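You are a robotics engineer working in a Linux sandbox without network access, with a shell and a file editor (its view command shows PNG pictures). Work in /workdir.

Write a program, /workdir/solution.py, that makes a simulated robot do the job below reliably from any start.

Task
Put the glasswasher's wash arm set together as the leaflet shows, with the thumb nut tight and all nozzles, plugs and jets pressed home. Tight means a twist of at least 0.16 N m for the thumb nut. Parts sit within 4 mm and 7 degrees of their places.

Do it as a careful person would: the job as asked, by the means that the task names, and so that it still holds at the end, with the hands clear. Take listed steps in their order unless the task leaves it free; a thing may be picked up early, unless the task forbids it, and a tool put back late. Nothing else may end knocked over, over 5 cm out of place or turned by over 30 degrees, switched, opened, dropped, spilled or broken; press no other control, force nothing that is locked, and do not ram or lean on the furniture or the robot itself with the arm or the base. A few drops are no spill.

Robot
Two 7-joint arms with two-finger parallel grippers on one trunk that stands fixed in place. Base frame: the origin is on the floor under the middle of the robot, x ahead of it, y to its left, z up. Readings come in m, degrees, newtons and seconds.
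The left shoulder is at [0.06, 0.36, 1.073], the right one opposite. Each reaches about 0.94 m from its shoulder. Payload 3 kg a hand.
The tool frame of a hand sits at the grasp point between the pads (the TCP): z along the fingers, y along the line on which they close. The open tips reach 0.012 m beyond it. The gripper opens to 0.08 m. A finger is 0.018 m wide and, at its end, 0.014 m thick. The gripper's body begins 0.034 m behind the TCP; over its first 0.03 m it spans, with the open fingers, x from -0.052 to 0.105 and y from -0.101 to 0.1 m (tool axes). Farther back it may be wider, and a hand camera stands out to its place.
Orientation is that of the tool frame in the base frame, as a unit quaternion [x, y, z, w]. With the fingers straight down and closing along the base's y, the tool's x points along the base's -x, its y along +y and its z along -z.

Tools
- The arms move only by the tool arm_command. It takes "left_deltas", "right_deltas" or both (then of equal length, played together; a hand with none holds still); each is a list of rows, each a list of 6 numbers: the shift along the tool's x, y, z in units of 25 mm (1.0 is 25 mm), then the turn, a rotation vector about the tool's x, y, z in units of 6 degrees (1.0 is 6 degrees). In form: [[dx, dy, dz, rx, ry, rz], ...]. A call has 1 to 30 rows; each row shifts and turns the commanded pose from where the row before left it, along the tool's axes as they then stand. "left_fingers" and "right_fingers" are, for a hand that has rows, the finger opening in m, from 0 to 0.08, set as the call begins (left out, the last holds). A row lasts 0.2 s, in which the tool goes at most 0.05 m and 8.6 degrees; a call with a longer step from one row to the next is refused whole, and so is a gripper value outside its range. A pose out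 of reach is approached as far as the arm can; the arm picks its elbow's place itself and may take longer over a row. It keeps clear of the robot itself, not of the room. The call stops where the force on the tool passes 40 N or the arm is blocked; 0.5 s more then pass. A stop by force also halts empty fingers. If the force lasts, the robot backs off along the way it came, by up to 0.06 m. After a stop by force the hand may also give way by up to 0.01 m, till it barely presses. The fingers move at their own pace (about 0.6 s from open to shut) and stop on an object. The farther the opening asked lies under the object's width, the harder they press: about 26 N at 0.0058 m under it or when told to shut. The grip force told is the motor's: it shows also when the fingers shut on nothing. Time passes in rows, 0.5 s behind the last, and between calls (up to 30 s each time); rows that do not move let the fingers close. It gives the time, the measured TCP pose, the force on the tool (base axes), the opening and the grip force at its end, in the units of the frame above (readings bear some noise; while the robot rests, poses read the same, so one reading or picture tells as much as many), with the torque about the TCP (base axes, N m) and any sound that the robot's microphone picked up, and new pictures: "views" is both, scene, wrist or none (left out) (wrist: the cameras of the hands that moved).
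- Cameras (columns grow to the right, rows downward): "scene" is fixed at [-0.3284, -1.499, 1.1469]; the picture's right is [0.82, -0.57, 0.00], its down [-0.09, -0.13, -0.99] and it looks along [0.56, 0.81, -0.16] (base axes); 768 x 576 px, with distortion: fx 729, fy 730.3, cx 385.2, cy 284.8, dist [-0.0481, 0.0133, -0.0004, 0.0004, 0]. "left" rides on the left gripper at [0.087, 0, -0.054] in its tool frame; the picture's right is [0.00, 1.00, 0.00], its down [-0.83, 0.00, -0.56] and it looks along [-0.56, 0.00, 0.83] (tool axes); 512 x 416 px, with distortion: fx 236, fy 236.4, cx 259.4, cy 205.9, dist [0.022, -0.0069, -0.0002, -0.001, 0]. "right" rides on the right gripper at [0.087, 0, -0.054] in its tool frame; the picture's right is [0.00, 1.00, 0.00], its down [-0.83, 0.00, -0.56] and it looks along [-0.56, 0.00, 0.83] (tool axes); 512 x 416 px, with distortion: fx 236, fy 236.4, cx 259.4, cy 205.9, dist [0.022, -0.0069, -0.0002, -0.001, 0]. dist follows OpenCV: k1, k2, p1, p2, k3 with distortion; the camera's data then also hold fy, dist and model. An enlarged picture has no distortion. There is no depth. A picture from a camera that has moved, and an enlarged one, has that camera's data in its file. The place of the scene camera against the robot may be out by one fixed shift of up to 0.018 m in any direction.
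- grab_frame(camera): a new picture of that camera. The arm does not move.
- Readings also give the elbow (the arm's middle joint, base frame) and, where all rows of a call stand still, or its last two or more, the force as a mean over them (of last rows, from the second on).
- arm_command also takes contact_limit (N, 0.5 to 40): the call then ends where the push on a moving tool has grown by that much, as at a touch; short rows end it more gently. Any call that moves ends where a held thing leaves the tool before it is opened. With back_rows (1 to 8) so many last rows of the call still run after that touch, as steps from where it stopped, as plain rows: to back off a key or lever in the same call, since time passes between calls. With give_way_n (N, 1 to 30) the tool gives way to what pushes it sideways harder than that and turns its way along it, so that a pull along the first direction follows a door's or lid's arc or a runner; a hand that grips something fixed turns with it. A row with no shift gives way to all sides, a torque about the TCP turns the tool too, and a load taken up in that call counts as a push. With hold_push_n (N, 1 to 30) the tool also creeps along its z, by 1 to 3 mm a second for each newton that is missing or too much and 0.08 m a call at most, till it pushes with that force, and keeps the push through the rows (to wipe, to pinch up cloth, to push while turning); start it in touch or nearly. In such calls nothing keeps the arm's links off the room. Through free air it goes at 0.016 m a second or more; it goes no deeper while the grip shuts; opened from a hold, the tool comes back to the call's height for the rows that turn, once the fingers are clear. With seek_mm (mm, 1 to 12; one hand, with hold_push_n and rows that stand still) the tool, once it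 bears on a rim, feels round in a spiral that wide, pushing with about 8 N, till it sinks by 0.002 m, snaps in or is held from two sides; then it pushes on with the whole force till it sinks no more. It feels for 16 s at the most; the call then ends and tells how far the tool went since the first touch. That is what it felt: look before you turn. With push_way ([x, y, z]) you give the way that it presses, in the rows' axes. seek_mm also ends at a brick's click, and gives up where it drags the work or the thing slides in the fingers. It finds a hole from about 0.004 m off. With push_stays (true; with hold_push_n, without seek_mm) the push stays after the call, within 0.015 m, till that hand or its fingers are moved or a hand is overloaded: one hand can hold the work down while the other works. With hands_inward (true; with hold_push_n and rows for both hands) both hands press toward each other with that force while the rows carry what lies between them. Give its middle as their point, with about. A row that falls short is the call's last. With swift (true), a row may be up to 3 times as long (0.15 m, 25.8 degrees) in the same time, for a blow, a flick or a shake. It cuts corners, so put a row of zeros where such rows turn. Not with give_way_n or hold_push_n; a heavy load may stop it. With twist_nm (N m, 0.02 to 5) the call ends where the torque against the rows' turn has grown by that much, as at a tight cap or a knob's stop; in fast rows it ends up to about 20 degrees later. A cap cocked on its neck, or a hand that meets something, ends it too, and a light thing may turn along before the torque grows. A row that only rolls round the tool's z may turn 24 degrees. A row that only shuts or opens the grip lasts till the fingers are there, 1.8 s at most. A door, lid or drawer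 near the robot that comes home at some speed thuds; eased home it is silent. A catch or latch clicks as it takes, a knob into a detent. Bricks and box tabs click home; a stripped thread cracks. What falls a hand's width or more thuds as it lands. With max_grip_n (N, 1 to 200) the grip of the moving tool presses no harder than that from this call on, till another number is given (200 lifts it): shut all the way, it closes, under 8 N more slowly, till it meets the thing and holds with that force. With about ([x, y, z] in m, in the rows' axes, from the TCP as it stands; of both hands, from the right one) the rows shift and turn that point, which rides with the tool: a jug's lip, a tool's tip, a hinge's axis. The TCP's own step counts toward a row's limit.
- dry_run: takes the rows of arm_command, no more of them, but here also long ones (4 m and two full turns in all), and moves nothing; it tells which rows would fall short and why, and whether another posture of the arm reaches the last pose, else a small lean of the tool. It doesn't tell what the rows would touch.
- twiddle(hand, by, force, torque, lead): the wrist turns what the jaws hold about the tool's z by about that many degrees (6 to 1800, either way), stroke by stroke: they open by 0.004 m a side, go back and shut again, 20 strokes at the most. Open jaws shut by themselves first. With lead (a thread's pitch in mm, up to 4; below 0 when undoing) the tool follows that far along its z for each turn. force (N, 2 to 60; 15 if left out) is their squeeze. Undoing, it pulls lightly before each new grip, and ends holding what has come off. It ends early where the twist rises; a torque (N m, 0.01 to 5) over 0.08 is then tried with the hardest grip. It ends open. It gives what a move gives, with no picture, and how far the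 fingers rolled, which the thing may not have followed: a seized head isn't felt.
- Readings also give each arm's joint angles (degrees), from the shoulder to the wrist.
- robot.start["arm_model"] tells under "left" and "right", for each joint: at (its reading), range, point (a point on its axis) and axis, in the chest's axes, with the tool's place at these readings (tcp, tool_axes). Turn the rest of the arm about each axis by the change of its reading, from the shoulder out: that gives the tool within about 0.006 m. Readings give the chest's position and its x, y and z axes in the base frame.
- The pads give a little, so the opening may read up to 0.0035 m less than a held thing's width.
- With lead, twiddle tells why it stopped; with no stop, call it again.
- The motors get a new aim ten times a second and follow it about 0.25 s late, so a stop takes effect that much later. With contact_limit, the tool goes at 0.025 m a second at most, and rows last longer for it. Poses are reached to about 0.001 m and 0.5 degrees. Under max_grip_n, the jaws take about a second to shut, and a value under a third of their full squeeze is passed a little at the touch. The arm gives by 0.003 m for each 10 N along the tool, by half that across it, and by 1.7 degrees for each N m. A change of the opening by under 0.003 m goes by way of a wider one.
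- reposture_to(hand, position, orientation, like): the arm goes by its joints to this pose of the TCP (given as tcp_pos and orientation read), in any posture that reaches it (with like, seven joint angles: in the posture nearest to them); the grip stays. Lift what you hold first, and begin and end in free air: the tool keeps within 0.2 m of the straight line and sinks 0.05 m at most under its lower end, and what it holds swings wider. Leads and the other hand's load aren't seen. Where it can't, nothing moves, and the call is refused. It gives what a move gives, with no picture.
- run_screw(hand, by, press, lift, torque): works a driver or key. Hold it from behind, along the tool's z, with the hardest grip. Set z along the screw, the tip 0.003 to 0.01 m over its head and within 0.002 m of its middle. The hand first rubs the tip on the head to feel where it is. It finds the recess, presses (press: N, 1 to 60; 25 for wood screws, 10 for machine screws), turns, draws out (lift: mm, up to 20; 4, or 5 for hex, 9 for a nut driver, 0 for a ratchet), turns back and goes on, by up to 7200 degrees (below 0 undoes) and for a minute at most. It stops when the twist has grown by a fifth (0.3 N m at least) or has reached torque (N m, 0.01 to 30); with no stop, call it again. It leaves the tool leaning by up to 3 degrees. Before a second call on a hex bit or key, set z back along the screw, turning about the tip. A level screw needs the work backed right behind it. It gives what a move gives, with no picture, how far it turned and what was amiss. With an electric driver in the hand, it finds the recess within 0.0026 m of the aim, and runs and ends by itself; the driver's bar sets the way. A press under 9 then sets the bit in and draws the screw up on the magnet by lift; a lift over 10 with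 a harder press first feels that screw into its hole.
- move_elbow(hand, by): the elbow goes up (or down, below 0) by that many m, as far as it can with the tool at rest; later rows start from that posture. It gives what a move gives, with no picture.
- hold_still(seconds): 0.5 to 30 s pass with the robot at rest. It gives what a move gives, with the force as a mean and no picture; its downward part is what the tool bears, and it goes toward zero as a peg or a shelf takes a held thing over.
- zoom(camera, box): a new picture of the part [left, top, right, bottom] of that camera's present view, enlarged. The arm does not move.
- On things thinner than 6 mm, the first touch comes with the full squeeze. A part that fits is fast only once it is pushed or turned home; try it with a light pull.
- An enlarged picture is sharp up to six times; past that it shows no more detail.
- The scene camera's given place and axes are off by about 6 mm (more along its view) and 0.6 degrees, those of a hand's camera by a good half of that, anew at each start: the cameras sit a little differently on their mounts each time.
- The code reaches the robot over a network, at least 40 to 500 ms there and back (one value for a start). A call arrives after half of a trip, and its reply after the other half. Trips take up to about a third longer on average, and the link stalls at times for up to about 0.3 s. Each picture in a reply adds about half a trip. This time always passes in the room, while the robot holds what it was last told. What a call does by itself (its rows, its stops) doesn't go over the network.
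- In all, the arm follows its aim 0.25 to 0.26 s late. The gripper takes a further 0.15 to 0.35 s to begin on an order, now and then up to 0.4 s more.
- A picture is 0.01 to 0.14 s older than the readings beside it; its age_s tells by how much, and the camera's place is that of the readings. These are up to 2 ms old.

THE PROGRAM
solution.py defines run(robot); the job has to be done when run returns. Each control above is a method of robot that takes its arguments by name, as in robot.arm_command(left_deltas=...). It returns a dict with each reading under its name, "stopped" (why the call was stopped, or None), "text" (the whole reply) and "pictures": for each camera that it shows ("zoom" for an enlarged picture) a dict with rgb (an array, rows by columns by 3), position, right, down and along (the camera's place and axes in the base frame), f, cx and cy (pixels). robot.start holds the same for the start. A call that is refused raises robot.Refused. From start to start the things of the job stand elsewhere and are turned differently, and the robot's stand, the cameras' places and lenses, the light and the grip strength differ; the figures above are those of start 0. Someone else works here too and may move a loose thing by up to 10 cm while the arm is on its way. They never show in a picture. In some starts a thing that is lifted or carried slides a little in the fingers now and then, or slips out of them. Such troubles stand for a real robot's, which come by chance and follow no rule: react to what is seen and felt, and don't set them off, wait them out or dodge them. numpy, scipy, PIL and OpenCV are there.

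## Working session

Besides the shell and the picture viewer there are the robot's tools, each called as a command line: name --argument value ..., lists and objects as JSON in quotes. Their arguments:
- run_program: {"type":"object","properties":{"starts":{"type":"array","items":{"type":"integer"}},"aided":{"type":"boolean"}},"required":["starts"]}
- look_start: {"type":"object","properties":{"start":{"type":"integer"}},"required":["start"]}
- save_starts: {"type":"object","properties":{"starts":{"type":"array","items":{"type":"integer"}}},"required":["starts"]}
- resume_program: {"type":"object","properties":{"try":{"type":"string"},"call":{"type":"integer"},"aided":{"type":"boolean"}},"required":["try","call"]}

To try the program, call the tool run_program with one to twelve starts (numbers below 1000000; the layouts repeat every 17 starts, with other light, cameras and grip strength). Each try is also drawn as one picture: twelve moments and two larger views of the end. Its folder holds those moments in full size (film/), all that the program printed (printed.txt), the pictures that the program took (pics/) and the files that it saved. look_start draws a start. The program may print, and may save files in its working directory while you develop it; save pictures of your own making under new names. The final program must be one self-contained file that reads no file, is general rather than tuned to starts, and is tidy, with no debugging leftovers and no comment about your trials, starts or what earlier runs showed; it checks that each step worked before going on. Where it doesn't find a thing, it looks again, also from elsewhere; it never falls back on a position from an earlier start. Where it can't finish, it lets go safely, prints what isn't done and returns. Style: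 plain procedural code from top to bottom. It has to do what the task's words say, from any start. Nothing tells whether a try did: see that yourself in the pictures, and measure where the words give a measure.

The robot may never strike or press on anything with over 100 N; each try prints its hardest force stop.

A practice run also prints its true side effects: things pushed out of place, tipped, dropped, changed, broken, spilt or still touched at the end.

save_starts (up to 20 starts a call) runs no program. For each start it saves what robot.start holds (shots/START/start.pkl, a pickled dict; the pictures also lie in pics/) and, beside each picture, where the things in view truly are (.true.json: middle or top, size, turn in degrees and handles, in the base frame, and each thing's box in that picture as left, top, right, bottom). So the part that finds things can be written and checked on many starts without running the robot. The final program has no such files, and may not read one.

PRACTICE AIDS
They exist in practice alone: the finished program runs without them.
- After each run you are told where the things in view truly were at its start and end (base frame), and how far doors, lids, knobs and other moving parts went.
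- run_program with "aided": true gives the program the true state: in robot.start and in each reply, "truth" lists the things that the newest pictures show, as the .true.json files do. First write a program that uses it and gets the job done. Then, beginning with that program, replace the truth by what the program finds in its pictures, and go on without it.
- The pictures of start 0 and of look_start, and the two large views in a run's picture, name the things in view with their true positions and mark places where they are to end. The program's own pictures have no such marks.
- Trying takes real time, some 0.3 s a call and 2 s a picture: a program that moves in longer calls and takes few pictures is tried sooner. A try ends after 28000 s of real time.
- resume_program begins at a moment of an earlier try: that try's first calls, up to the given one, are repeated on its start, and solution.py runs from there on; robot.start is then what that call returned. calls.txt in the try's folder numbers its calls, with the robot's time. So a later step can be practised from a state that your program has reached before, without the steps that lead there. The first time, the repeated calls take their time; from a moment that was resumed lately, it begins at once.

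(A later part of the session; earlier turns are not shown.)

```bash
cd /workdir; cat src/70_plan.py; cat dev/psim.py
```

```text
# ---------------------------------------------------------------- choosing how to take and to fit a part

# How high (mm) the fingertips stay above the underside of a part that stands upright.
TIPS = {"strainer": 12, "ring": 1.8, "wash arm": 4, "rinse arm": 3, "nut": 15, "nozzle": 13, "plug": 13, "jet": 12}
# The parts that may be let go above their seat, with a cost for each metre that they then have to fall.
DROP_COSTS = {"strainer": 250, "ring": 30}
YAWS = range(0, 360, 15)
FLIP = pose(rotation=turn([1, 0, 0], 180))
NUT_START_TURN = 225
SPARE_OPENING = 9 * MM
HOVER = 0.055
TIPPING_ROLL = 29


def roll_of(place):
    """How far an arm is rolled about its length."""
    return np.degrees(np.arctan2(place[2, 1], place[2, 2]))


def on_its_side(thing):
    return thing["kind"] in ARMS and abs(roll_of(thing["place"])) > 55


def span(thing, tool):
    """How wide a thing is between the fingers of a hand at this pose."""
    return np.ptp(apply(inverse(tool) @ thing["place"], skin(thing["kind"]))[:, 1])


def pinch(over, rotation, tips):
    """The tool pose with the middle of the pads over this point and the fingertips' lowest corner at this height."""
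    middle = tips + 9 * MM * (abs(rotation[2, 0]) + abs(rotation[2, 2]))
    return pose(np.array([over[0], over[1], middle]) - 3 * MM * rotation[:, 2], rotation)


def flat_arm_grasps(arm):
    """Ways to grip an arm beside its bore, so that the bore is in sight of the camera."""
    ways = []
    for yaw, pitch, aside, rise in itertools.product((0, 180), (0, -12, 10), (0.03, 0.042), (0, 3 * MM)):
        tool = arm["place"] @ pinch(aside * level(yaw), hand_rotation(yaw, pitch), TIPS[arm["kind"]] * MM + rise)
        ways.append((abs(pitch) / 15 + 30 * (aside - 0.03) + 100 * rise, [tool]))
    return ways


def rolled_arm_grasps(arm):
    """Ways to grip an arm that leans on something or lies on its side. The hand may lean along with it."""
    axis, roll = arm["place"][:3, 0], roll_of(arm["place"])
    leans, depths = ((0,), (-3,)) if on_its_side(arm) else ((15, 8, 0), (4, 2, -0.5, -3))
    ways = []
    for lean, depth, aside, yaw in itertools.product(leans, depths, (0, -0.03, 0.03, -0.06, 0.06), (0, 180)):
        frame = pose(middle_of(arm) + aside * axis, turn(axis, lean * np.sign(roll)))
        tool = frame @ pinch(0 * UP, hand_rotation(bearing(axis) + yaw), -depth * MM)
        raised = off_floor(tool, span(arm, tool) + SPARE_OPENING)
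        ways.append((10 * abs(aside) + (depths[0] - depth + distance(raised, tool) / MM) ** 2 / 8, [raised]))
    return ways


def upright_grasps(thing, pitches, yaws):
    """Ways to grip a part that stands. A lifted gaze costs more, as the camera then sees the part edge-on."""
    tips = TIPS[thing["kind"]] * MM
    return [((pitch / 22) ** 2 + max(pitch, 0) / 8 + 400 * rise,
             [thing["place"] @ pinch(0 * UP, hand_rotation(yaw, pitch), tips + rise) for yaw in yaws])
            for rise in (0, 3 * MM) for pitch in pitches]


def upside_down_grasps(thing):
    """Ways to grip a part that stands on its head. Leaning ones allow it to be laid on its side."""
    crown = thing["place"] @ pose(bounds(thing["kind"])[1, 2] * UP) @ FLIP
    return [(100 * tips + 6 * (pitch == 0), [crown @ pinch(0 * UP, hand_rotation(yaw, pitch), tips) for yaw in YAWS])
            for pitch in (-45, 28, 0) for tips in (2 * MM, 5 * MM)]


def leaning_grasps(peg):
    """Ways to grip a lying peg's head with the hand leaning so far that the peg can be turned upright."""
    head = apply(peg["place"], UP * (stem_of(peg["kind"]) + 11 * MM))
    return [(cost, [pinch(head, hand_rotation(bearing(peg["place"][:3, 2]) + yaw, pitch), floor_at(head) + 1.2 * MM)])
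            for cost, yaw, pitch in ((0, 0, -45), (0.5, 180, 27))]


def lying_grasps(thing):
    """Ways to get a lying part out of a tight spot: across it, askew or end to end, and off its middle or higher up."""
    kind, axis, middle = thing["kind"], thing["place"][:3, 2], middle_of(thing)
    floor, highest = floor_at(middle), width_of(kind) / 2 - 1.5 * MM
    shifts = ((0, 0), (0, -3.5), (0, 3.5), (-4, 0), (4, 0))
    ways = []
    for skew, pitch, shift, tips in itertools.product((0, 90, -25, 25), (0, -20, 15), shifts, (1.2 * MM, highest)):
        cost = np.hypot(*shift) / 4 + (skew != 0) + 12 * (tips / width_of(kind)) ** 3
        for yaw in bearing(axis) + skew + np.array([0, 180]):
            over = middle + 4 * MM * axis * (skew != 90) + turn(UP, yaw)[:, :2] @ shift * MM
            ways.append((cost, [pinch(over, hand_rotation(yaw, pitch), floor + tips)]))
    return sorted(ways, key=first)


def grasps(thing, direct):
    """Ways to grip a thing, as (cost, tool poses that hold it alike). From a direct one it can be fitted at once."""
    kind, rest = thing["kind"], attitude(thing["place"])
    if kind in ARMS and abs(roll_of(thing["place"])) < 20:
        return flat_arm_grasps(thing)
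    if kind in ARMS:
        return [] if direct else rolled_arm_grasps(thing)
    if rest == "lying":
        return (leaning_grasps(thing) if kind in PEGS else []) + ([] if direct else lying_grasps(thing))
    if rest == "upside down" and kind in (*PEGS, "nut"):
        return [] if direct else upside_down_grasps(thing)
    pitches = [0] if direct and kind == "nut" else [0, 12, -12, 24, -24, -36, -47]
    if direct:
        return upright_grasps(thing, pitches, YAWS)
    return upright_grasps(thing, pitches + [6, -6, 18, -18, -30], range(0, 360, 5))


def open_seats(kind, any_hole):
    """Where the next part of this kind may go, as (cost, what it goes on, pose). Inner holes are filled first."""
    if kind in PEGS:
        holes = [(distance(seat, arm["place"]), arm, seat) for arm, seat in empty_holes(kind)]
        return [(0, arm, seat) for radius, arm, seat in holes if any_hole or radius < holes[0][0] + 0.01]
    hub = things_of("hub")[0]
    height = [z for name, z in STACK if name == kind][len(mounted(kind))]
    seat = shifted(hub["place"], height * MM * UP)
    if kind == "wash arm":
        return [(spread_cost(seat, yaw), hub, pose(seat[:3, 3], turn(UP, yaw))) for yaw in range(0, 180, 15)]
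    if kind == "rinse arm":
        wash = mounted("wash arm")[0]
        return [(0, wash, pose(seat[:3, 3], wash["place"][:3, :3] @ turn(UP, 90)))]
    return [(0, hub, seat)]


def spread_cost(seat, yaw):
    """A cost for this bearing of the wash arm: its ends should be alike in reach and not hang over loose parts."""
    place = pose(seat[:3, 3], turn(UP, yaw))
    reach = abs(level(yaw) @ unit((seat[:3, 3] - shoulder("right")) * [1, 1, 0]))
    covered = 0
    for thing in bench["things"]:
        if thing["kind"] in (*PEGS, "ring", "nut") and not thing.get("on"):
            x, y = np.abs(apply(inverse(place), thing["place"][:3, 3])[:2])
            covered += min(np.hypot(max(x - 0.146, 0), y), np.hypot(x, max(y - 0.122, 0))) < 0.055
    return 4 * reach ** 2 + 0.4 * covered + crowding(gap(bounds("wash arm")[None], place, bench["leaflet"]), 0.02)


def release_lift(thing, seat):
    """How far above its seat a part must be let go, lest the spindle meet the palm."""
    spindle = skin("spindle") + [*seat[:2, 3], bench["table"]]
    tool, lift = seat @ inverse(thing["in hand"]), 0.0
    while thing["kind"] in DROP_COSTS and gap(HAND_BODY, shifted(tool, lift * UP), spindle) < 3.5 * MM:
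        lift += 2 * MM
    return lift


def out_of_sight(hand, tool, point, points):
    """Whether any of the points stand between the camera of a hand at this pose and the surroundings of one point."""
    toward = camera_at(hand, tool)[:3, 3] - point
    sight = np.array([[(-4 * MM, -4 * MM, 0.014), (4 * MM, 4 * MM, np.linalg.norm(toward))]])
    return gap(sight, pose(point, turn_between(UP, toward)), points[points[:, 2] > point[2] + 6 * MM]) < 1 * MM


def view_cost(hand, tool, seat, arm, points):
    """A cost for the view of a hole: it is best along the arm, and nothing should stand in the way."""
    blocked = out_of_sight(hand, shifted(tool, 0.012 * UP), seat[:3, 3] + 0.011 * UP, points)
    return 1.5 * (tool[:3, 1] @ arm["place"][:3, 0]) ** 2 + 5 * blocked


def grip_effort(hand, tool, thing, points, bound=np.inf):
    """The effort of gripping a thing. Nothing else may come between the pads, and it should be in sight from above."""
    width = span(thing, tool) + SPARE_OPENING
    cost = effort(hand, tool, width, points, bound)
    if cost >= bound or gap(np.array([[(-9.5 * MM, -width / 2, 0), (9.5 * MM, width / 2, 0.012)]]), tool, points) < 0:
        return np.inf
    return cost + 5 * out_of_sight(hand, shifted(tool, HOVER * UP), top_of(thing), points)


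def fit_to_mount(thing):
    """Whether a part is held square enough to be brought to its seat."""
    kind, axes = thing["kind"], thing["in hand"][:3, :3]
    if thing.get("askew") or (kind in ARMS and abs(axes[1, 2]) > np.sin(np.radians(5))):
        return False
    return angle_between(axes[:, 2], -UP) < (4 if kind == "nut" else 68 if kind in PEGS else 50)


def best_seat(hand, thing, points, bound=np.inf):
    """The easiest seat for a part held like this, as (cost, what it goes on, the part's pose there)."""
    kind, grip = thing["kind"], inverse(thing["in hand"])
    sideways = angle_between(thing["in hand"][:3, 2], -UP) > 40
    options = []
    for cost, base, seat in open_seats(kind, sideways) if fit_to_mount(thing) else ():
        lift = 0.013 if kind == "nut" else 3.5 * MM if sideways and kind in PEGS else release_lift(thing, seat)
        if kind in DROP_COSTS:
            cost += DROP_COSTS[kind] * lift
            points = points[np.linalg.norm(points[:, :2] - seat[:2, 3], axis=1) > 8 * MM]
        for spin in (0, 180) if kind in ARMS else YAWS:
            place = seat @ pose(rotation=turn(UP, spin))
            tool = shifted(place @ grip, lift * UP)
            turned = strain(hand, tool @ pose(rotation=turn(UP, NUT_START_TURN))) / 4 if kind == "nut" else 0
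            if kind != "nut" or 85 < twist(hand, tool) < 135:
                options.append((cost + turned + strain(hand, tool), cost + turned, base, place, tool))
    best = (np.inf, None, None)
    for least, cost, base, place, tool in sorted(options, key=first):
        if least >= min(best[0], bound):
            break
        cost += effort(hand, tool, width_of(kind) + 6 * MM, points, min(best[0], bound) - cost)
        if kind in PEGS and cost < best[0]:
            cost += view_cost(hand, tool, place, base, points)
        best = min(best, (cost, base, place), key=first)
    return best


def easiest_grip(hand, tools, thing, points, bound):
    """The tool pose that grips a thing with the least effort, as (effort, pose)."""
    best = (np.inf, None)
    for least, tool in sorted(((strain(hand, tool), tool) for tool in tools), key=first):
        if least < min(best[0], bound):
            best = min(best, (grip_effort(hand, tool, thing, points, min(best[0], bound)), tool), key=first)
    return best


def best_grasp(thing, direct):
    """The easiest grip of a loose thing, as (cost, hand, tool pose). A direct one also reckons with fitting it."""
    points = obstacles(but=thing)
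    best = (np.inf, None, None)
    for (cost, tools), hand in itertools.product(grasps(thing, direct), HANDS):
        if cost < best[0]:
            more, tool = easiest_grip(hand, tools, thing, points, best[0] - cost)
            cost += more
            if direct and cost < best[0]:
                held = {**thing, "in hand": inverse(tool) @ thing["place"]}
                cost += best_seat(hand, held, points, best[0] - cost)[0]
            best = min(best, (cost, hand, tool), key=first)
    return best


def best_drag(thing):
    """The easiest way to draw a part into the open, as (cost, hand, tool pose, shift).

    The lowest edge of the shut fingertips comes down on the part, best a little behind its top.
    """
    points, top, box = obstacles(but=thing), top_of(thing), bounds(thing["kind"])[None]
    way = max((0.025 * level(yaw) for yaw in YAWS),
              key=lambda way: sum(gap(box, shifted(thing["place"], share * way), points) for share in (0.25, 0.5, 1)))
    best = (np.inf, None, None, way)
    for cost, behind in ((0, 3 * MM), (1, 1 * MM), (5, -3 * MM), (7, -6 * MM)):
        for pitch, hand in itertools.product((0, 20, -20) if behind > 0 else (0,), HANDS):
            edge = np.array([7 * np.sign(pitch), 0, 11.5]) * MM
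            rotations = [hand_rotation(yaw, pitch) for yaw in YAWS]
            tools = [pose(top - behind * unit(way) - rotation @ edge, rotation) for rotation in rotations]
            more, tool = easiest(hand, tools, 0.0, points, best[0] - cost)
            best = min(best, (cost + more, hand, tool, way), key=first)
    return best


def best_spin(planner):
    """The planner's best result, and by how many degrees the mounted arms should be turned first to get it."""
    best, chosen = planner(), 0
    best_cost = best[0]
    for wash in mounted("wash arm"):
        home = wash["place"]
        for spin in (25, -25, 50, -50, 80, -80):
            bother = 3 + abs(spin) / 80
            put_at(wash, home @ pose(rotation=turn(UP, spin)))
            if best_cost > bother + 2 and gap(bounds("wash arm")[None], wash["place"], bench["leaflet"]) > 8 * MM:
                plan = planner()
                if plan[0] + bother < best_cost:
                    best, best_cost, chosen = plan, plan[0] + bother, spin
        put_at(wash, home)
    return best, chosen


def lies_on_table(kind, place):
    return on_table(apply(place, corners_of(bounds(kind)[None])), 0.025).all()


def laying_lean(thing):
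    """The hand's pitch and roll for putting its load down, and what will point up (tool frame) once that rests.

    An arm that is held on its side is set down so far rolled that it can be eased over onto its back.
    """
    axes = thing["in hand"][:3, :3]
    if thing["kind"] in ARMS:
        roll = -TIPPING_ROLL * np.sign(axes[1, 2]) * (abs(axes[1, 2]) > 0.82)
        return -wrap(np.degrees(np.arctan2(axes[2, 0], axes[0, 0])), 180), roll, axes[:, 2]
    upright = np.degrees(np.arctan2(-axes[0, 2], -axes[2, 2])) if abs(axes[1, 2]) < 0.7 else 0
    pitch = upright if -52 < upright < 34 or thing["kind"] in DROP_COSTS else upright - 90 * np.sign(upright)
    pitch = np.clip(pitch, -47, 30)
    upward = hand_rotation(0, pitch)[2]
    along = upward @ axes[:, 2]
    return pitch, 0, np.sign(along) * axes[:, 2] if abs(along) > 0.7 else upward - along * axes[:, 2]


def retake_cost(thing, points, bound):
    """A cost for taking up again a part that rests like this."""
    return min((cost + easiest_grip(hand, tools, thing, points, bound)[0]
                for cost, tools in grasps(thing, True) for hand in HANDS), default=0)


def best_resting_place(hand, thing):
    """Where to put a part down so that it can be taken up again to be fitted, as (tool pose, the part's pose)."""
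    kind, points, width = thing["kind"], obstacles(), opening(hand) + SPARE_OPENING
    pitch, roll, upward = laying_lean(thing)
    best = (np.inf, None, None)
    for spot_cost, spot in free_spots(tcp(hand)[:3, 3])[:150]:
        if spot_cost + 1.5 > best[0]:
            break
        for yaw in range(0, 360, 30):
            rotation = hand_rotation(yaw, pitch, roll)
            held = rotation @ thing["in hand"][:3, :3]
            tool = off_floor(rested(kind, spot, held) @ inverse(thing["in hand"]), width)
            cost = spot_cost + effort(hand, tool, width, points, best[0] - spot_cost, thing)
            middle = spot + 0.012 * np.sign(roll) * unit(rotation[:, 1] * [1, 1, 0])
            place = rested(kind, middle, turn_between(rotation @ upward, UP) @ held)
            cost += crowding(gap(bounds(kind)[None], place, points), 0.015)
            if cost < best[0] and lies_on_table(kind, place):
                cost += retake_cost({"kind": kind, "place": place}, points, best[0] - cost)
                best = min(best, (cost, tool, place), key=first)
    if best[1] is None:
        raise Trouble(f"there is no room to put the {kind} down")
    return best[1:]


# planning-level simulation of the last pegs with ideal execution: counts dead ends
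from rec import *
import off, collections
G=off.__dict__
runs=[('019',s) for s in '68 74 78 79 80 83'.split()]+[('020',s) for s in '86 87 88 89 90 92 93 94 98 99 101'.split()]
trace=[]
def take(hand,thing,tool):
    trace.append('take'+hand[0]); p=clamped(thing,tool); thing.update({'held':hand,'grip':span(thing,tool),'in hand':inverse(tool)@p,'support':.9})
    r=rig['reading']; r[hand+'_tcp_pos']=tool[:3,3]+.035*UP; r[hand+'_orientation']=Rotation.from_matrix(tool[:3,:3]).as_quat(); r[hand+'_grip_width']=thing['grip']
def down(hand,place):
    t=load_of(hand); t.update(place=place,moves=t.get('moves',0)+1,held=None)
def put_down(hand): trace.append('down'); down(hand,best_resting_place(hand,load_of(hand))[1])
def stand_on_nut(hand,seat): trace.append('NUT'); down(hand,seat)
def spin_arms(d):
    w=mounted('wash arm')[0]; hit=min(gap(bounds(k)[None],mounted(k)[0]['place']@pose(rotation=turn(UP,a)),bench['leaflet']) for a in np.linspace(0,d,9)[1:] for k in ARMS)
    trace.append(f'spin{d}'+('HIT' if hit<0 else '')); put_at(w,w['place']@pose(rotation=turn(UP,d)))
def insert(hand,arm,seat): trace.append('in'); load_of(hand).update(on=arm,place=seat,home=True,held=None)
def drag(hand,thing,tool,way): trace.append('drag'); thing['place']=shifted(thing['place'],.8*way)
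G.update(take=take,put_down=put_down,stand_on_nut=stand_on_nut,spin_arms=spin_arms,insert=insert,drag=drag)
rnd=np.random.default_rng(int(sys.argv[1])); N=int(sys.argv[2]); tot=collections.Counter()
for run,st in runs:
    R=Rec(run,st)
    for k in range(N):
        R.state(10**6,'check_set'); rig['failed']={h:[] for h in HANDS}
        hub=things_of('hub')[0]; hub['measured']=True; S=bench['station']; wash=mounted('wash arm')[0]; h0=hub['place']
        while True:
            p=shifted(h0,level(rnd.uniform(0,360))*rnd.uniform(.03,.1)*(k>0)); l=apply(inverse(S),p[:3,3])
            if -.13<l[0]<.082 and abs(l[1])<.09: break
        put_at(hub,p)
        yaw=min(range(0,180,15),key=lambda y:spread_cost(wash['place'],y)); put_at(wash,pose(wash['place'][:3,3],turn(UP,yaw)))
        kind=rnd.choice(['jet','jet','nozzle','plug']); pegs=sorted(mounted(kind),key=lambda t:-distance(t['place'],wash['place'])+rnd.uniform(0,.004))
        n=min(rnd.choice([1,2,2,3]),len(pegs))
        for peg in pegs[:n]: forget(peg)
        for _ in range(n):
            while True:
                q=apply(S,[rnd.uniform(-.17,.2),rnd.uniform(-.52,.15),0]); pl=rested(kind,q,turn(UP,rnd.uniform(0,360))@turn([0,1,0],90))
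                if gap(bounds(kind)[None],pl,obstacles())>2*MM and distance(pl,hub['place'])>.095: break
            bench['things'].append({'kind':kind,'place':pl})
        trace.clear(); t=time.time(); res='ok'
        try:
            for c in range(COUNTS[kind]-n+1,COUNTS[kind]+1): add_part(kind,c)
        except Trouble as e: res='FAIL '+str(e)
        tot[res]+=1; tot['nut']+='NUT' in trace; tot['hit']+=any('HIT' in x for x in trace)
        if res!='ok' or len(trace)>5*n+2 or any('HIT' in x for x in trace): print(st,k,kind,n,(l[:2]*1000).round(),res,' '.join(trace[:14]),f'{time.time()-t:.0f}s',flush=True)
print(tot)
```

```bash
kill -- -$(cat /tmp/bash_jobs.1000/8e76cde80ed7/pid); cd /workdir; cat src/80_handle.py
```

```text
# ---------------------------------------------------------------- taking parts up and putting them down

def outline_points(kind, place):
    """The points of a part that a picture of it should take in. Of an arm, that is its middle."""
    return apply(place, corners_of(np.clip(bounds(kind), -0.065, 0.065)[None]))


def held_place(hand):
    return tcp(hand) @ load_of(hand)["in hand"]


def hole_support(kind, place, views):
    return edge_support(dict(SHAPES[kind], lines=[]), place, views)


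def examine_turned(thing, view):
    """The pose of a loose part other than an arm, and the support for it."""
    kind, expected, middle = thing["kind"], thing["place"], middle_of(thing)
    starts, patch, blockers = [expected], None, others_near(thing)
    if kind in PEGS or attitude(expected) != "upright":
        seen = patches(view, kind, [other for other in standing() if other.get("on")])
        patch = min(seen, key=lambda patch: np.linalg.norm(patch["point"] - middle), default=None)
        if patch is None or np.linalg.norm(patch["point"] - middle) > 0.03:
            lose(thing, view["hand"])
        poses = [place for _, place in resting_poses(kind, [patch])]
        starts += [place for place in poses if attitude(place) != "lying"]
        starts += [place for place in poses if attitude(place) == "lying"][:3]
    fits = []
    for start in starts:
        spread, swivel = (6 if start is expected else 3), 8 * (attitude(start) == "lying")
        place, support = fit(SHAPES[kind], start, [view], (spread, spread, 0), (0, 0, swivel), blockers=blockers)
        likely = 0.08 * (start[:3, 2] @ expected[:3, 2]) + (agreement(patch, kind, place) if patch else 0)
        fits.append((support + likely, place, support))
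    _, place, support = max(fits, key=first)
    leaning, better = fit(SHAPES[kind], place, [view], (2, 2, 3), (11, 11, 0), blockers=blockers)
    return (leaning, better) if better > support + 0.12 else (place, support)


def examine_arm(arm, views):
    """The pose of a loose arm and the support for it, which is nil if its holes are not where they then should be."""
    kind, expected, blockers = arm["kind"], arm["place"], others_near(arm)
    spreads = ((2, 1.5, 1), 1.5) if arm.get("inspected") else (6, (8, 2.5, 2.5))
    axes = turn(UP, bearing(expected[:3, 0]))
    place, support = fit(SHAPES[kind], expected, views, *spreads, axes, blockers)
    for roll in (-28, 28) if support < 0.85 and len(views) == 1 and not arm.get("inspected") else ():
        start = rested(kind, middle_of(arm), rolled(kind, expected, roll)[:3, :3])
        leaning, better = fit(SHAPES[kind], start, views, 6, (12, 2.5, 2.5), axes, blockers)
        if better > support + 0.08:
            place, support = leaning, better
    return place, support * (abs(roll_of(place)) > 55 or hole_support(kind, place, views) > 0.3)


def examine(thing, views):
    """Finds how a loose thing really rests, from close views. Tells whether that is much as expected."""
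    kind, expected = thing["kind"], thing["place"]
    place, support = examine_arm(thing, views) if kind in ARMS else examine_turned(thing, views[0])
    if support < (0.55 if kind in ARMS else 0.4) or (support < 0.7 and colour_match(kind, place, views[0]) < 0.8):
        if kind not in ARMS or thing.get("inspected"):
            lose(thing, views[0]["hand"])
        thing["doubtful"] = True
        return False
    was, thing["place"] = middle_of(thing), place
    if np.linalg.norm(middle_of(thing) - was) > 0.02:
        lose(thing, views[0]["hand"])
    return distance(place, expected) < 8 * MM and angle_between(place[:3, 2], expected[:3, 2]) < 15


def fit_side(arm, views):
    """How sure it is that views from the side show a rolled arm, and its pose. Only its upper face has blind holes."""
    kind, middle = arm["kind"], middle_of(arm)
    bar, holes = dict(SHAPES[kind], rims=[]), dict(SHAPES[kind], lines=[], rims=SHAPES[kind]["rims"][1:])
    flat = rolled(kind, arm["place"], -roll_of(arm["place"]))
    fits = []
    for roll, aside in itertools.product((90, 35, 0, -35), (0, -0.013, 0.013)):
        start = rested(kind, middle + aside * flat[:3, 1], rolled(kind, flat, roll)[:3, :3])
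        place, support = fit(bar, start, views, (7, 7, 3), (8, 2, 2), flat[:3, :3])
        for flip in (0, 180) if roll == 90 else (0,):
            placed, seen = fit(holes, rolled(kind, place, flip), views, (16, 0.7, 0.7), 0, flat[:3, :3])
            fits.append((support + (seen - 0.45) * (seen > 0), placed))
    return max(fits, key=first)


def inspect_side(arm):
    """Looks across an arm that may lie on its side, to see which way its holes face."""
    kind, middle, points = arm["kind"], middle_of(arm), obstacles()
    views = []
    for side in (-90, 90):
        tools = [pose(middle + 0.09 * UP, hand_rotation(bearing(arm["place"][:3, 0]) + side + skew, pitch))
                 for pitch in (0, 15, -15) for skew in (0, -20, 20)]
        cost, tool, hand = min(((*easiest(hand, tools, 0.08, points), hand) for hand in HANDS), key=first)
        if np.isfinite(cost):
            travel(hand, tool, 0.08)
            views.append(look(hand, apply(arm["place"], [[-0.11, 0, 0], [0.11, 0, 0]])))
    if not views:
        raise Trouble(f"the {kind} is out of reach")
    sure, arm["place"] = fit_side(arm, views)
    arm["inspected"] = True
    if sure < 0.8:
        lose(arm, views[0]["hand"])


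def descend(hand, tool):
    """Lowers the open fingers round a thing."""
    ease_down(hand, tool, (30, 24))
    for pace, limit in ((6, 5), (2, 4)):
        move(hand, tool, pace=pace * MM, rest=1, contact_limit=limit)
        if tcp(hand)[2, 3] < tool[2, 3] + 3.5 * MM:
            return
    fail_at(hand, tool, "the fingers met something on their way down")


def clamped(thing, tool):
    """Where the flat pads bring a thing as they shut: midway between them, with its axis along them."""
    across, middle = tool[:3, 1], middle_of(thing)
    axis = thing["place"][:3, 0 if thing["kind"] in ARMS else 2]
    squared = turn_between(axis, axis - across * (axis @ across) * (abs(axis @ across) < 0.6))
    return pose(middle + across * ((tool[:3, 3] - middle) @ across), squared) @ shifted(thing["place"], -middle)


def close_on(hand, thing, tool):
    """Shuts the fingers on a thing and notes how it then sits between them."""
    kind = thing["kind"]
    grip = set_fingers(hand, 0)
    view = look(hand, outline_points(kind, thing["place"]), 6 * MM)
    spreads = ((0.7, 1, 0.7), (10, 0.7, 1.5)) if kind in ARMS else ((1.5, 0.8, 0.4), 2)
    axes = turn(UP, bearing(view["tool"][:3, 1]) - 90)
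    place, support = fit(SHAPES[kind], clamped(thing, view["tool"]), [view], *spreads, axes, others_near(thing))
    widest = span(thing, tool) + (5 if kind in ARMS else 1.5) * MM
    if not 0.7 * min(span(thing, tool), width_of(kind)) < grip < widest:
        let_go(hand)
        thing.update(doubtful=True, inspected=False)
        fail_at(hand, tool, f"the fingers did not get hold of the {kind}")
    thing.update({"held": hand, "grip": grip, "in hand": inverse(view["tool"]) @ place, "support": support})
    thing["askew"] = thing.get("askew") or (kind in ARMS and abs(grip - width_of(kind)) > 1.8 * MM)


def take(hand, thing, tool):
    """Looks at a thing from above the planned grip, and takes it up if it rests as expected."""
    kind, was = thing["kind"], thing["place"]
    travel(hand, shifted(tool, HOVER * UP), span(thing, tool) + SPARE_OPENING)
    views = [look(hand, outline_points(kind, was), 0.018)]
    if not examine(thing, views):
        return
    planned = shifted(tool, (thing["place"] - was)[:3, 3])
    options = [option for _, tools in grasps(thing, False) for option in tools]
    tool = min(options, key=lambda option: np.linalg.norm((option - planned)[:3] * [1, 1, 1, 20]))
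    if np.isinf(grip_effort(hand, tool, thing, obstacles(but=thing))) and thing.get("looks", 0) < 3:
        thing["looks"] = thing.get("looks", 0) + 1
        return
    descend(hand, tool)
    if kind in ARMS:
        examine(thing, views + [look(hand, outline_points(kind, thing["place"]))])
    close_on(hand, thing, tool)
    lift_hand(hand, 0.035 if thing["place"][2, 3] < bench["table"] + 0.03 else 0.07)
    check_hold(hand)


def drag(hand, thing, tool, way):
    """Draws a part out of a spot that is too tight for a grip, with the shut fingertips resting on it."""
    top = top_of(thing)
    travel(hand, shifted(tool, HOVER * UP), 0.0)
    if examine(thing, [look(hand, outline_points(thing["kind"], thing["place"]), 0.018)]):
        tool = shifted(tool, top_of(thing) - top)
        ease_down(hand, tool, (14, 6))
        move(hand, shifted(tool, -4 * MM * UP), pace=1 * MM, contact_limit=2.5)
        pressed = shifted(rig["aim"][hand], -0.8 * MM * UP)
        move(hand, pressed, shifted(pressed, way), pace=2.5 * MM, rest=1)
        lift_hand(hand, HOVER)
        rig["failed"][hand].append(tool)
        thing["place"] = shifted(thing["place"], 0.6 * way)


def look_with_load(hand, points, margin=8 * MM):
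    """A view of the hand's load and these points. Notes it if the load has slid in the fingers."""
    check_hold(hand)
    thing = load_of(hand)
    view = look(hand, np.vstack([outline_points(thing["kind"], held_place(hand)), points]), margin)
    shape, start = view["in front"].pop()
    axes, blockers = view["tool"][:3, :3], others_near({"place": start})
    place, support = fit(shape, start, [view], 0.4, (0.3, 0.7, 0.3), axes, blockers)
    if support < max(thing["support"] - 0.1, 0.6):
        slid, better = fit(shape, start, [view], (6, 0.5, 8), (3, 20, 1), axes, blockers)
        if better > max(support + 0.1, 0.45) and colour_match(thing["kind"], slid, view) > 0.8:
            place, support, thing["support"] = slid, better, better
    thing.update({"in hand": inverse(view["tool"]) @ place, "support": max(support, thing["support"]),
                  "last support": support})
    view["in front"].append((shape, place))
    return view


def let_go(hand, lift=0.06, wider=SPARE_OPENING):
    """Opens the fingers a little and lifts the hand. Fingers that still pinch or catch something open further."""
    if load_of(hand):
        load_of(hand)["held"] = None
    clear = shifted(rig["aim"][hand], lift * UP)
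    for _ in range(3):
        move(hand, rig["aim"][hand], rest=1, fingers=opening(hand) + wider)
        if squeeze(hand) < 3 and not move(hand, clear, pace=5 * MM, rest=1, contact_limit=6):
            return
    raise Trouble(f"the {hand} hand does not come free")


def ease_over(hand):
    """Lets an arm that stands tilted on its edge sink onto its back between the loosened fingers."""
    away = -unit(held_place(hand)[:3, 2] * [1, 1, 0])
    set_fingers(hand, opening(hand) + 6 * MM)
    move(hand, shifted(rig["aim"][hand], 8 * MM * away + 1 * MM * UP), pace=1 * MM, rest=1, contact_limit=6)
    move(hand, shifted(rig["aim"][hand], 10 * MM * away + 8 * MM * UP), pace=2 * MM, fingers=0.03, contact_limit=6)


def put_down(hand):
    """Puts the hand's load on a free spot, turned as near as may be to the way it is wanted."""
    check_hold(hand)
    thing = load_of(hand)
    tool, place = best_resting_place(hand, thing)
    travel(hand, shifted(tool, 0.04 * UP))
    move(hand, shifted(tool, 8 * MM * UP), pace=8 * MM, contact_limit=6)
    move(hand, shifted(tool, -2 * MM * UP), pace=1 * MM, rest=1, contact_limit=2.5)
    if laying_lean(thing)[1]:
        ease_over(hand)
    thing.update(place=place, moves=thing.get("moves", 0) + 1, looks=0, askew=False, doubtful=False, inspected=False)
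    let_go(hand)


def withdraw():
    """Lifts the hands clear and puts down what they hold. A load that is held fast is left where it is."""
    for hand in HANDS:
        thing = load_of(hand)
        low = tcp(hand)[2, 3] < bench["table"] + 0.15
        if low and "force" in str(lift_hand(hand, 0.05, contact_limit=12)) and thing:
            let_go(hand)
            forget(thing)
    for hand in filter(load_of, HANDS):
        put_down(hand)


def track_arm(hand, arm, point):
    """Looks at a mounted arm round this point, notes how far it has turned and returns its pose."""
    view = look_with_load(hand, [point], 0.04) if load_of(hand) else look(hand, [point], 0.045)
    return follow_arm(arm, view)


def spin_arms(degrees):
    """Turns the mounted arms on the spindle, with one of them loose between the open fingers."""
    wash, points = mounted("wash arm")[0], obstacles()
    home = wash["place"]
    shares = np.linspace(0, 1, int(abs(degrees) / 5) + 2)
    spins = [home @ pose(rotation=turn(UP, share * degrees)) @ inverse(home) for share in shares]
    best = (np.inf, None, None, None)
    free_hands = [hand for hand in HANDS if not load_of(hand)]
    for arm, hand in itertools.product([wash, *mounted("rinse arm")], free_hands):
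        radius, tips = (0.113, 0.005) if arm is wash else (0.083, 0.004)
        for end, facing, pitch in itertools.product((0, 180), (0, 180), (0, 15, -15)):
            astride = arm["place"] @ pinch(radius * level(end), hand_rotation(facing, pitch), tips)
            tools = [spin @ astride for spin in spins]
            cost = abs(pitch) / 15 + max(strain(hand, tool) for tool in tools)
            cost += effort(hand, tools[0], width_of(arm["kind"]) + SPARE_OPENING, points, best[0] - cost)
            best = min(best, (cost, hand, arm, tools), key=first)
    cost, hand, arm, tools = best
    if not np.isfinite(cost):
        raise Trouble("the arms cannot be turned")
    travel(hand, shifted(tools[0], 0.05 * UP), width_of(arm["kind"]) + SPARE_OPENING)
    track_arm(hand, arm, tools[0][:3, 3])
    tools = [wash["place"] @ inverse(home) @ tool for tool in tools]
    descend(hand, tools[0])
    set_fingers(hand, width_of(arm["kind"]) + 3 * MM)
    stopped = move(hand, *tools[1:], rest=3)
    let_go(hand)
    if stopped:
        fail_at(hand, tools[0], "the hand was stopped while turning the arms")
    put_at(wash, wash["place"] @ pose(rotation=turn(UP, degrees)))
    track_arm(hand, arm, tools[-1][:3, 3])
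```

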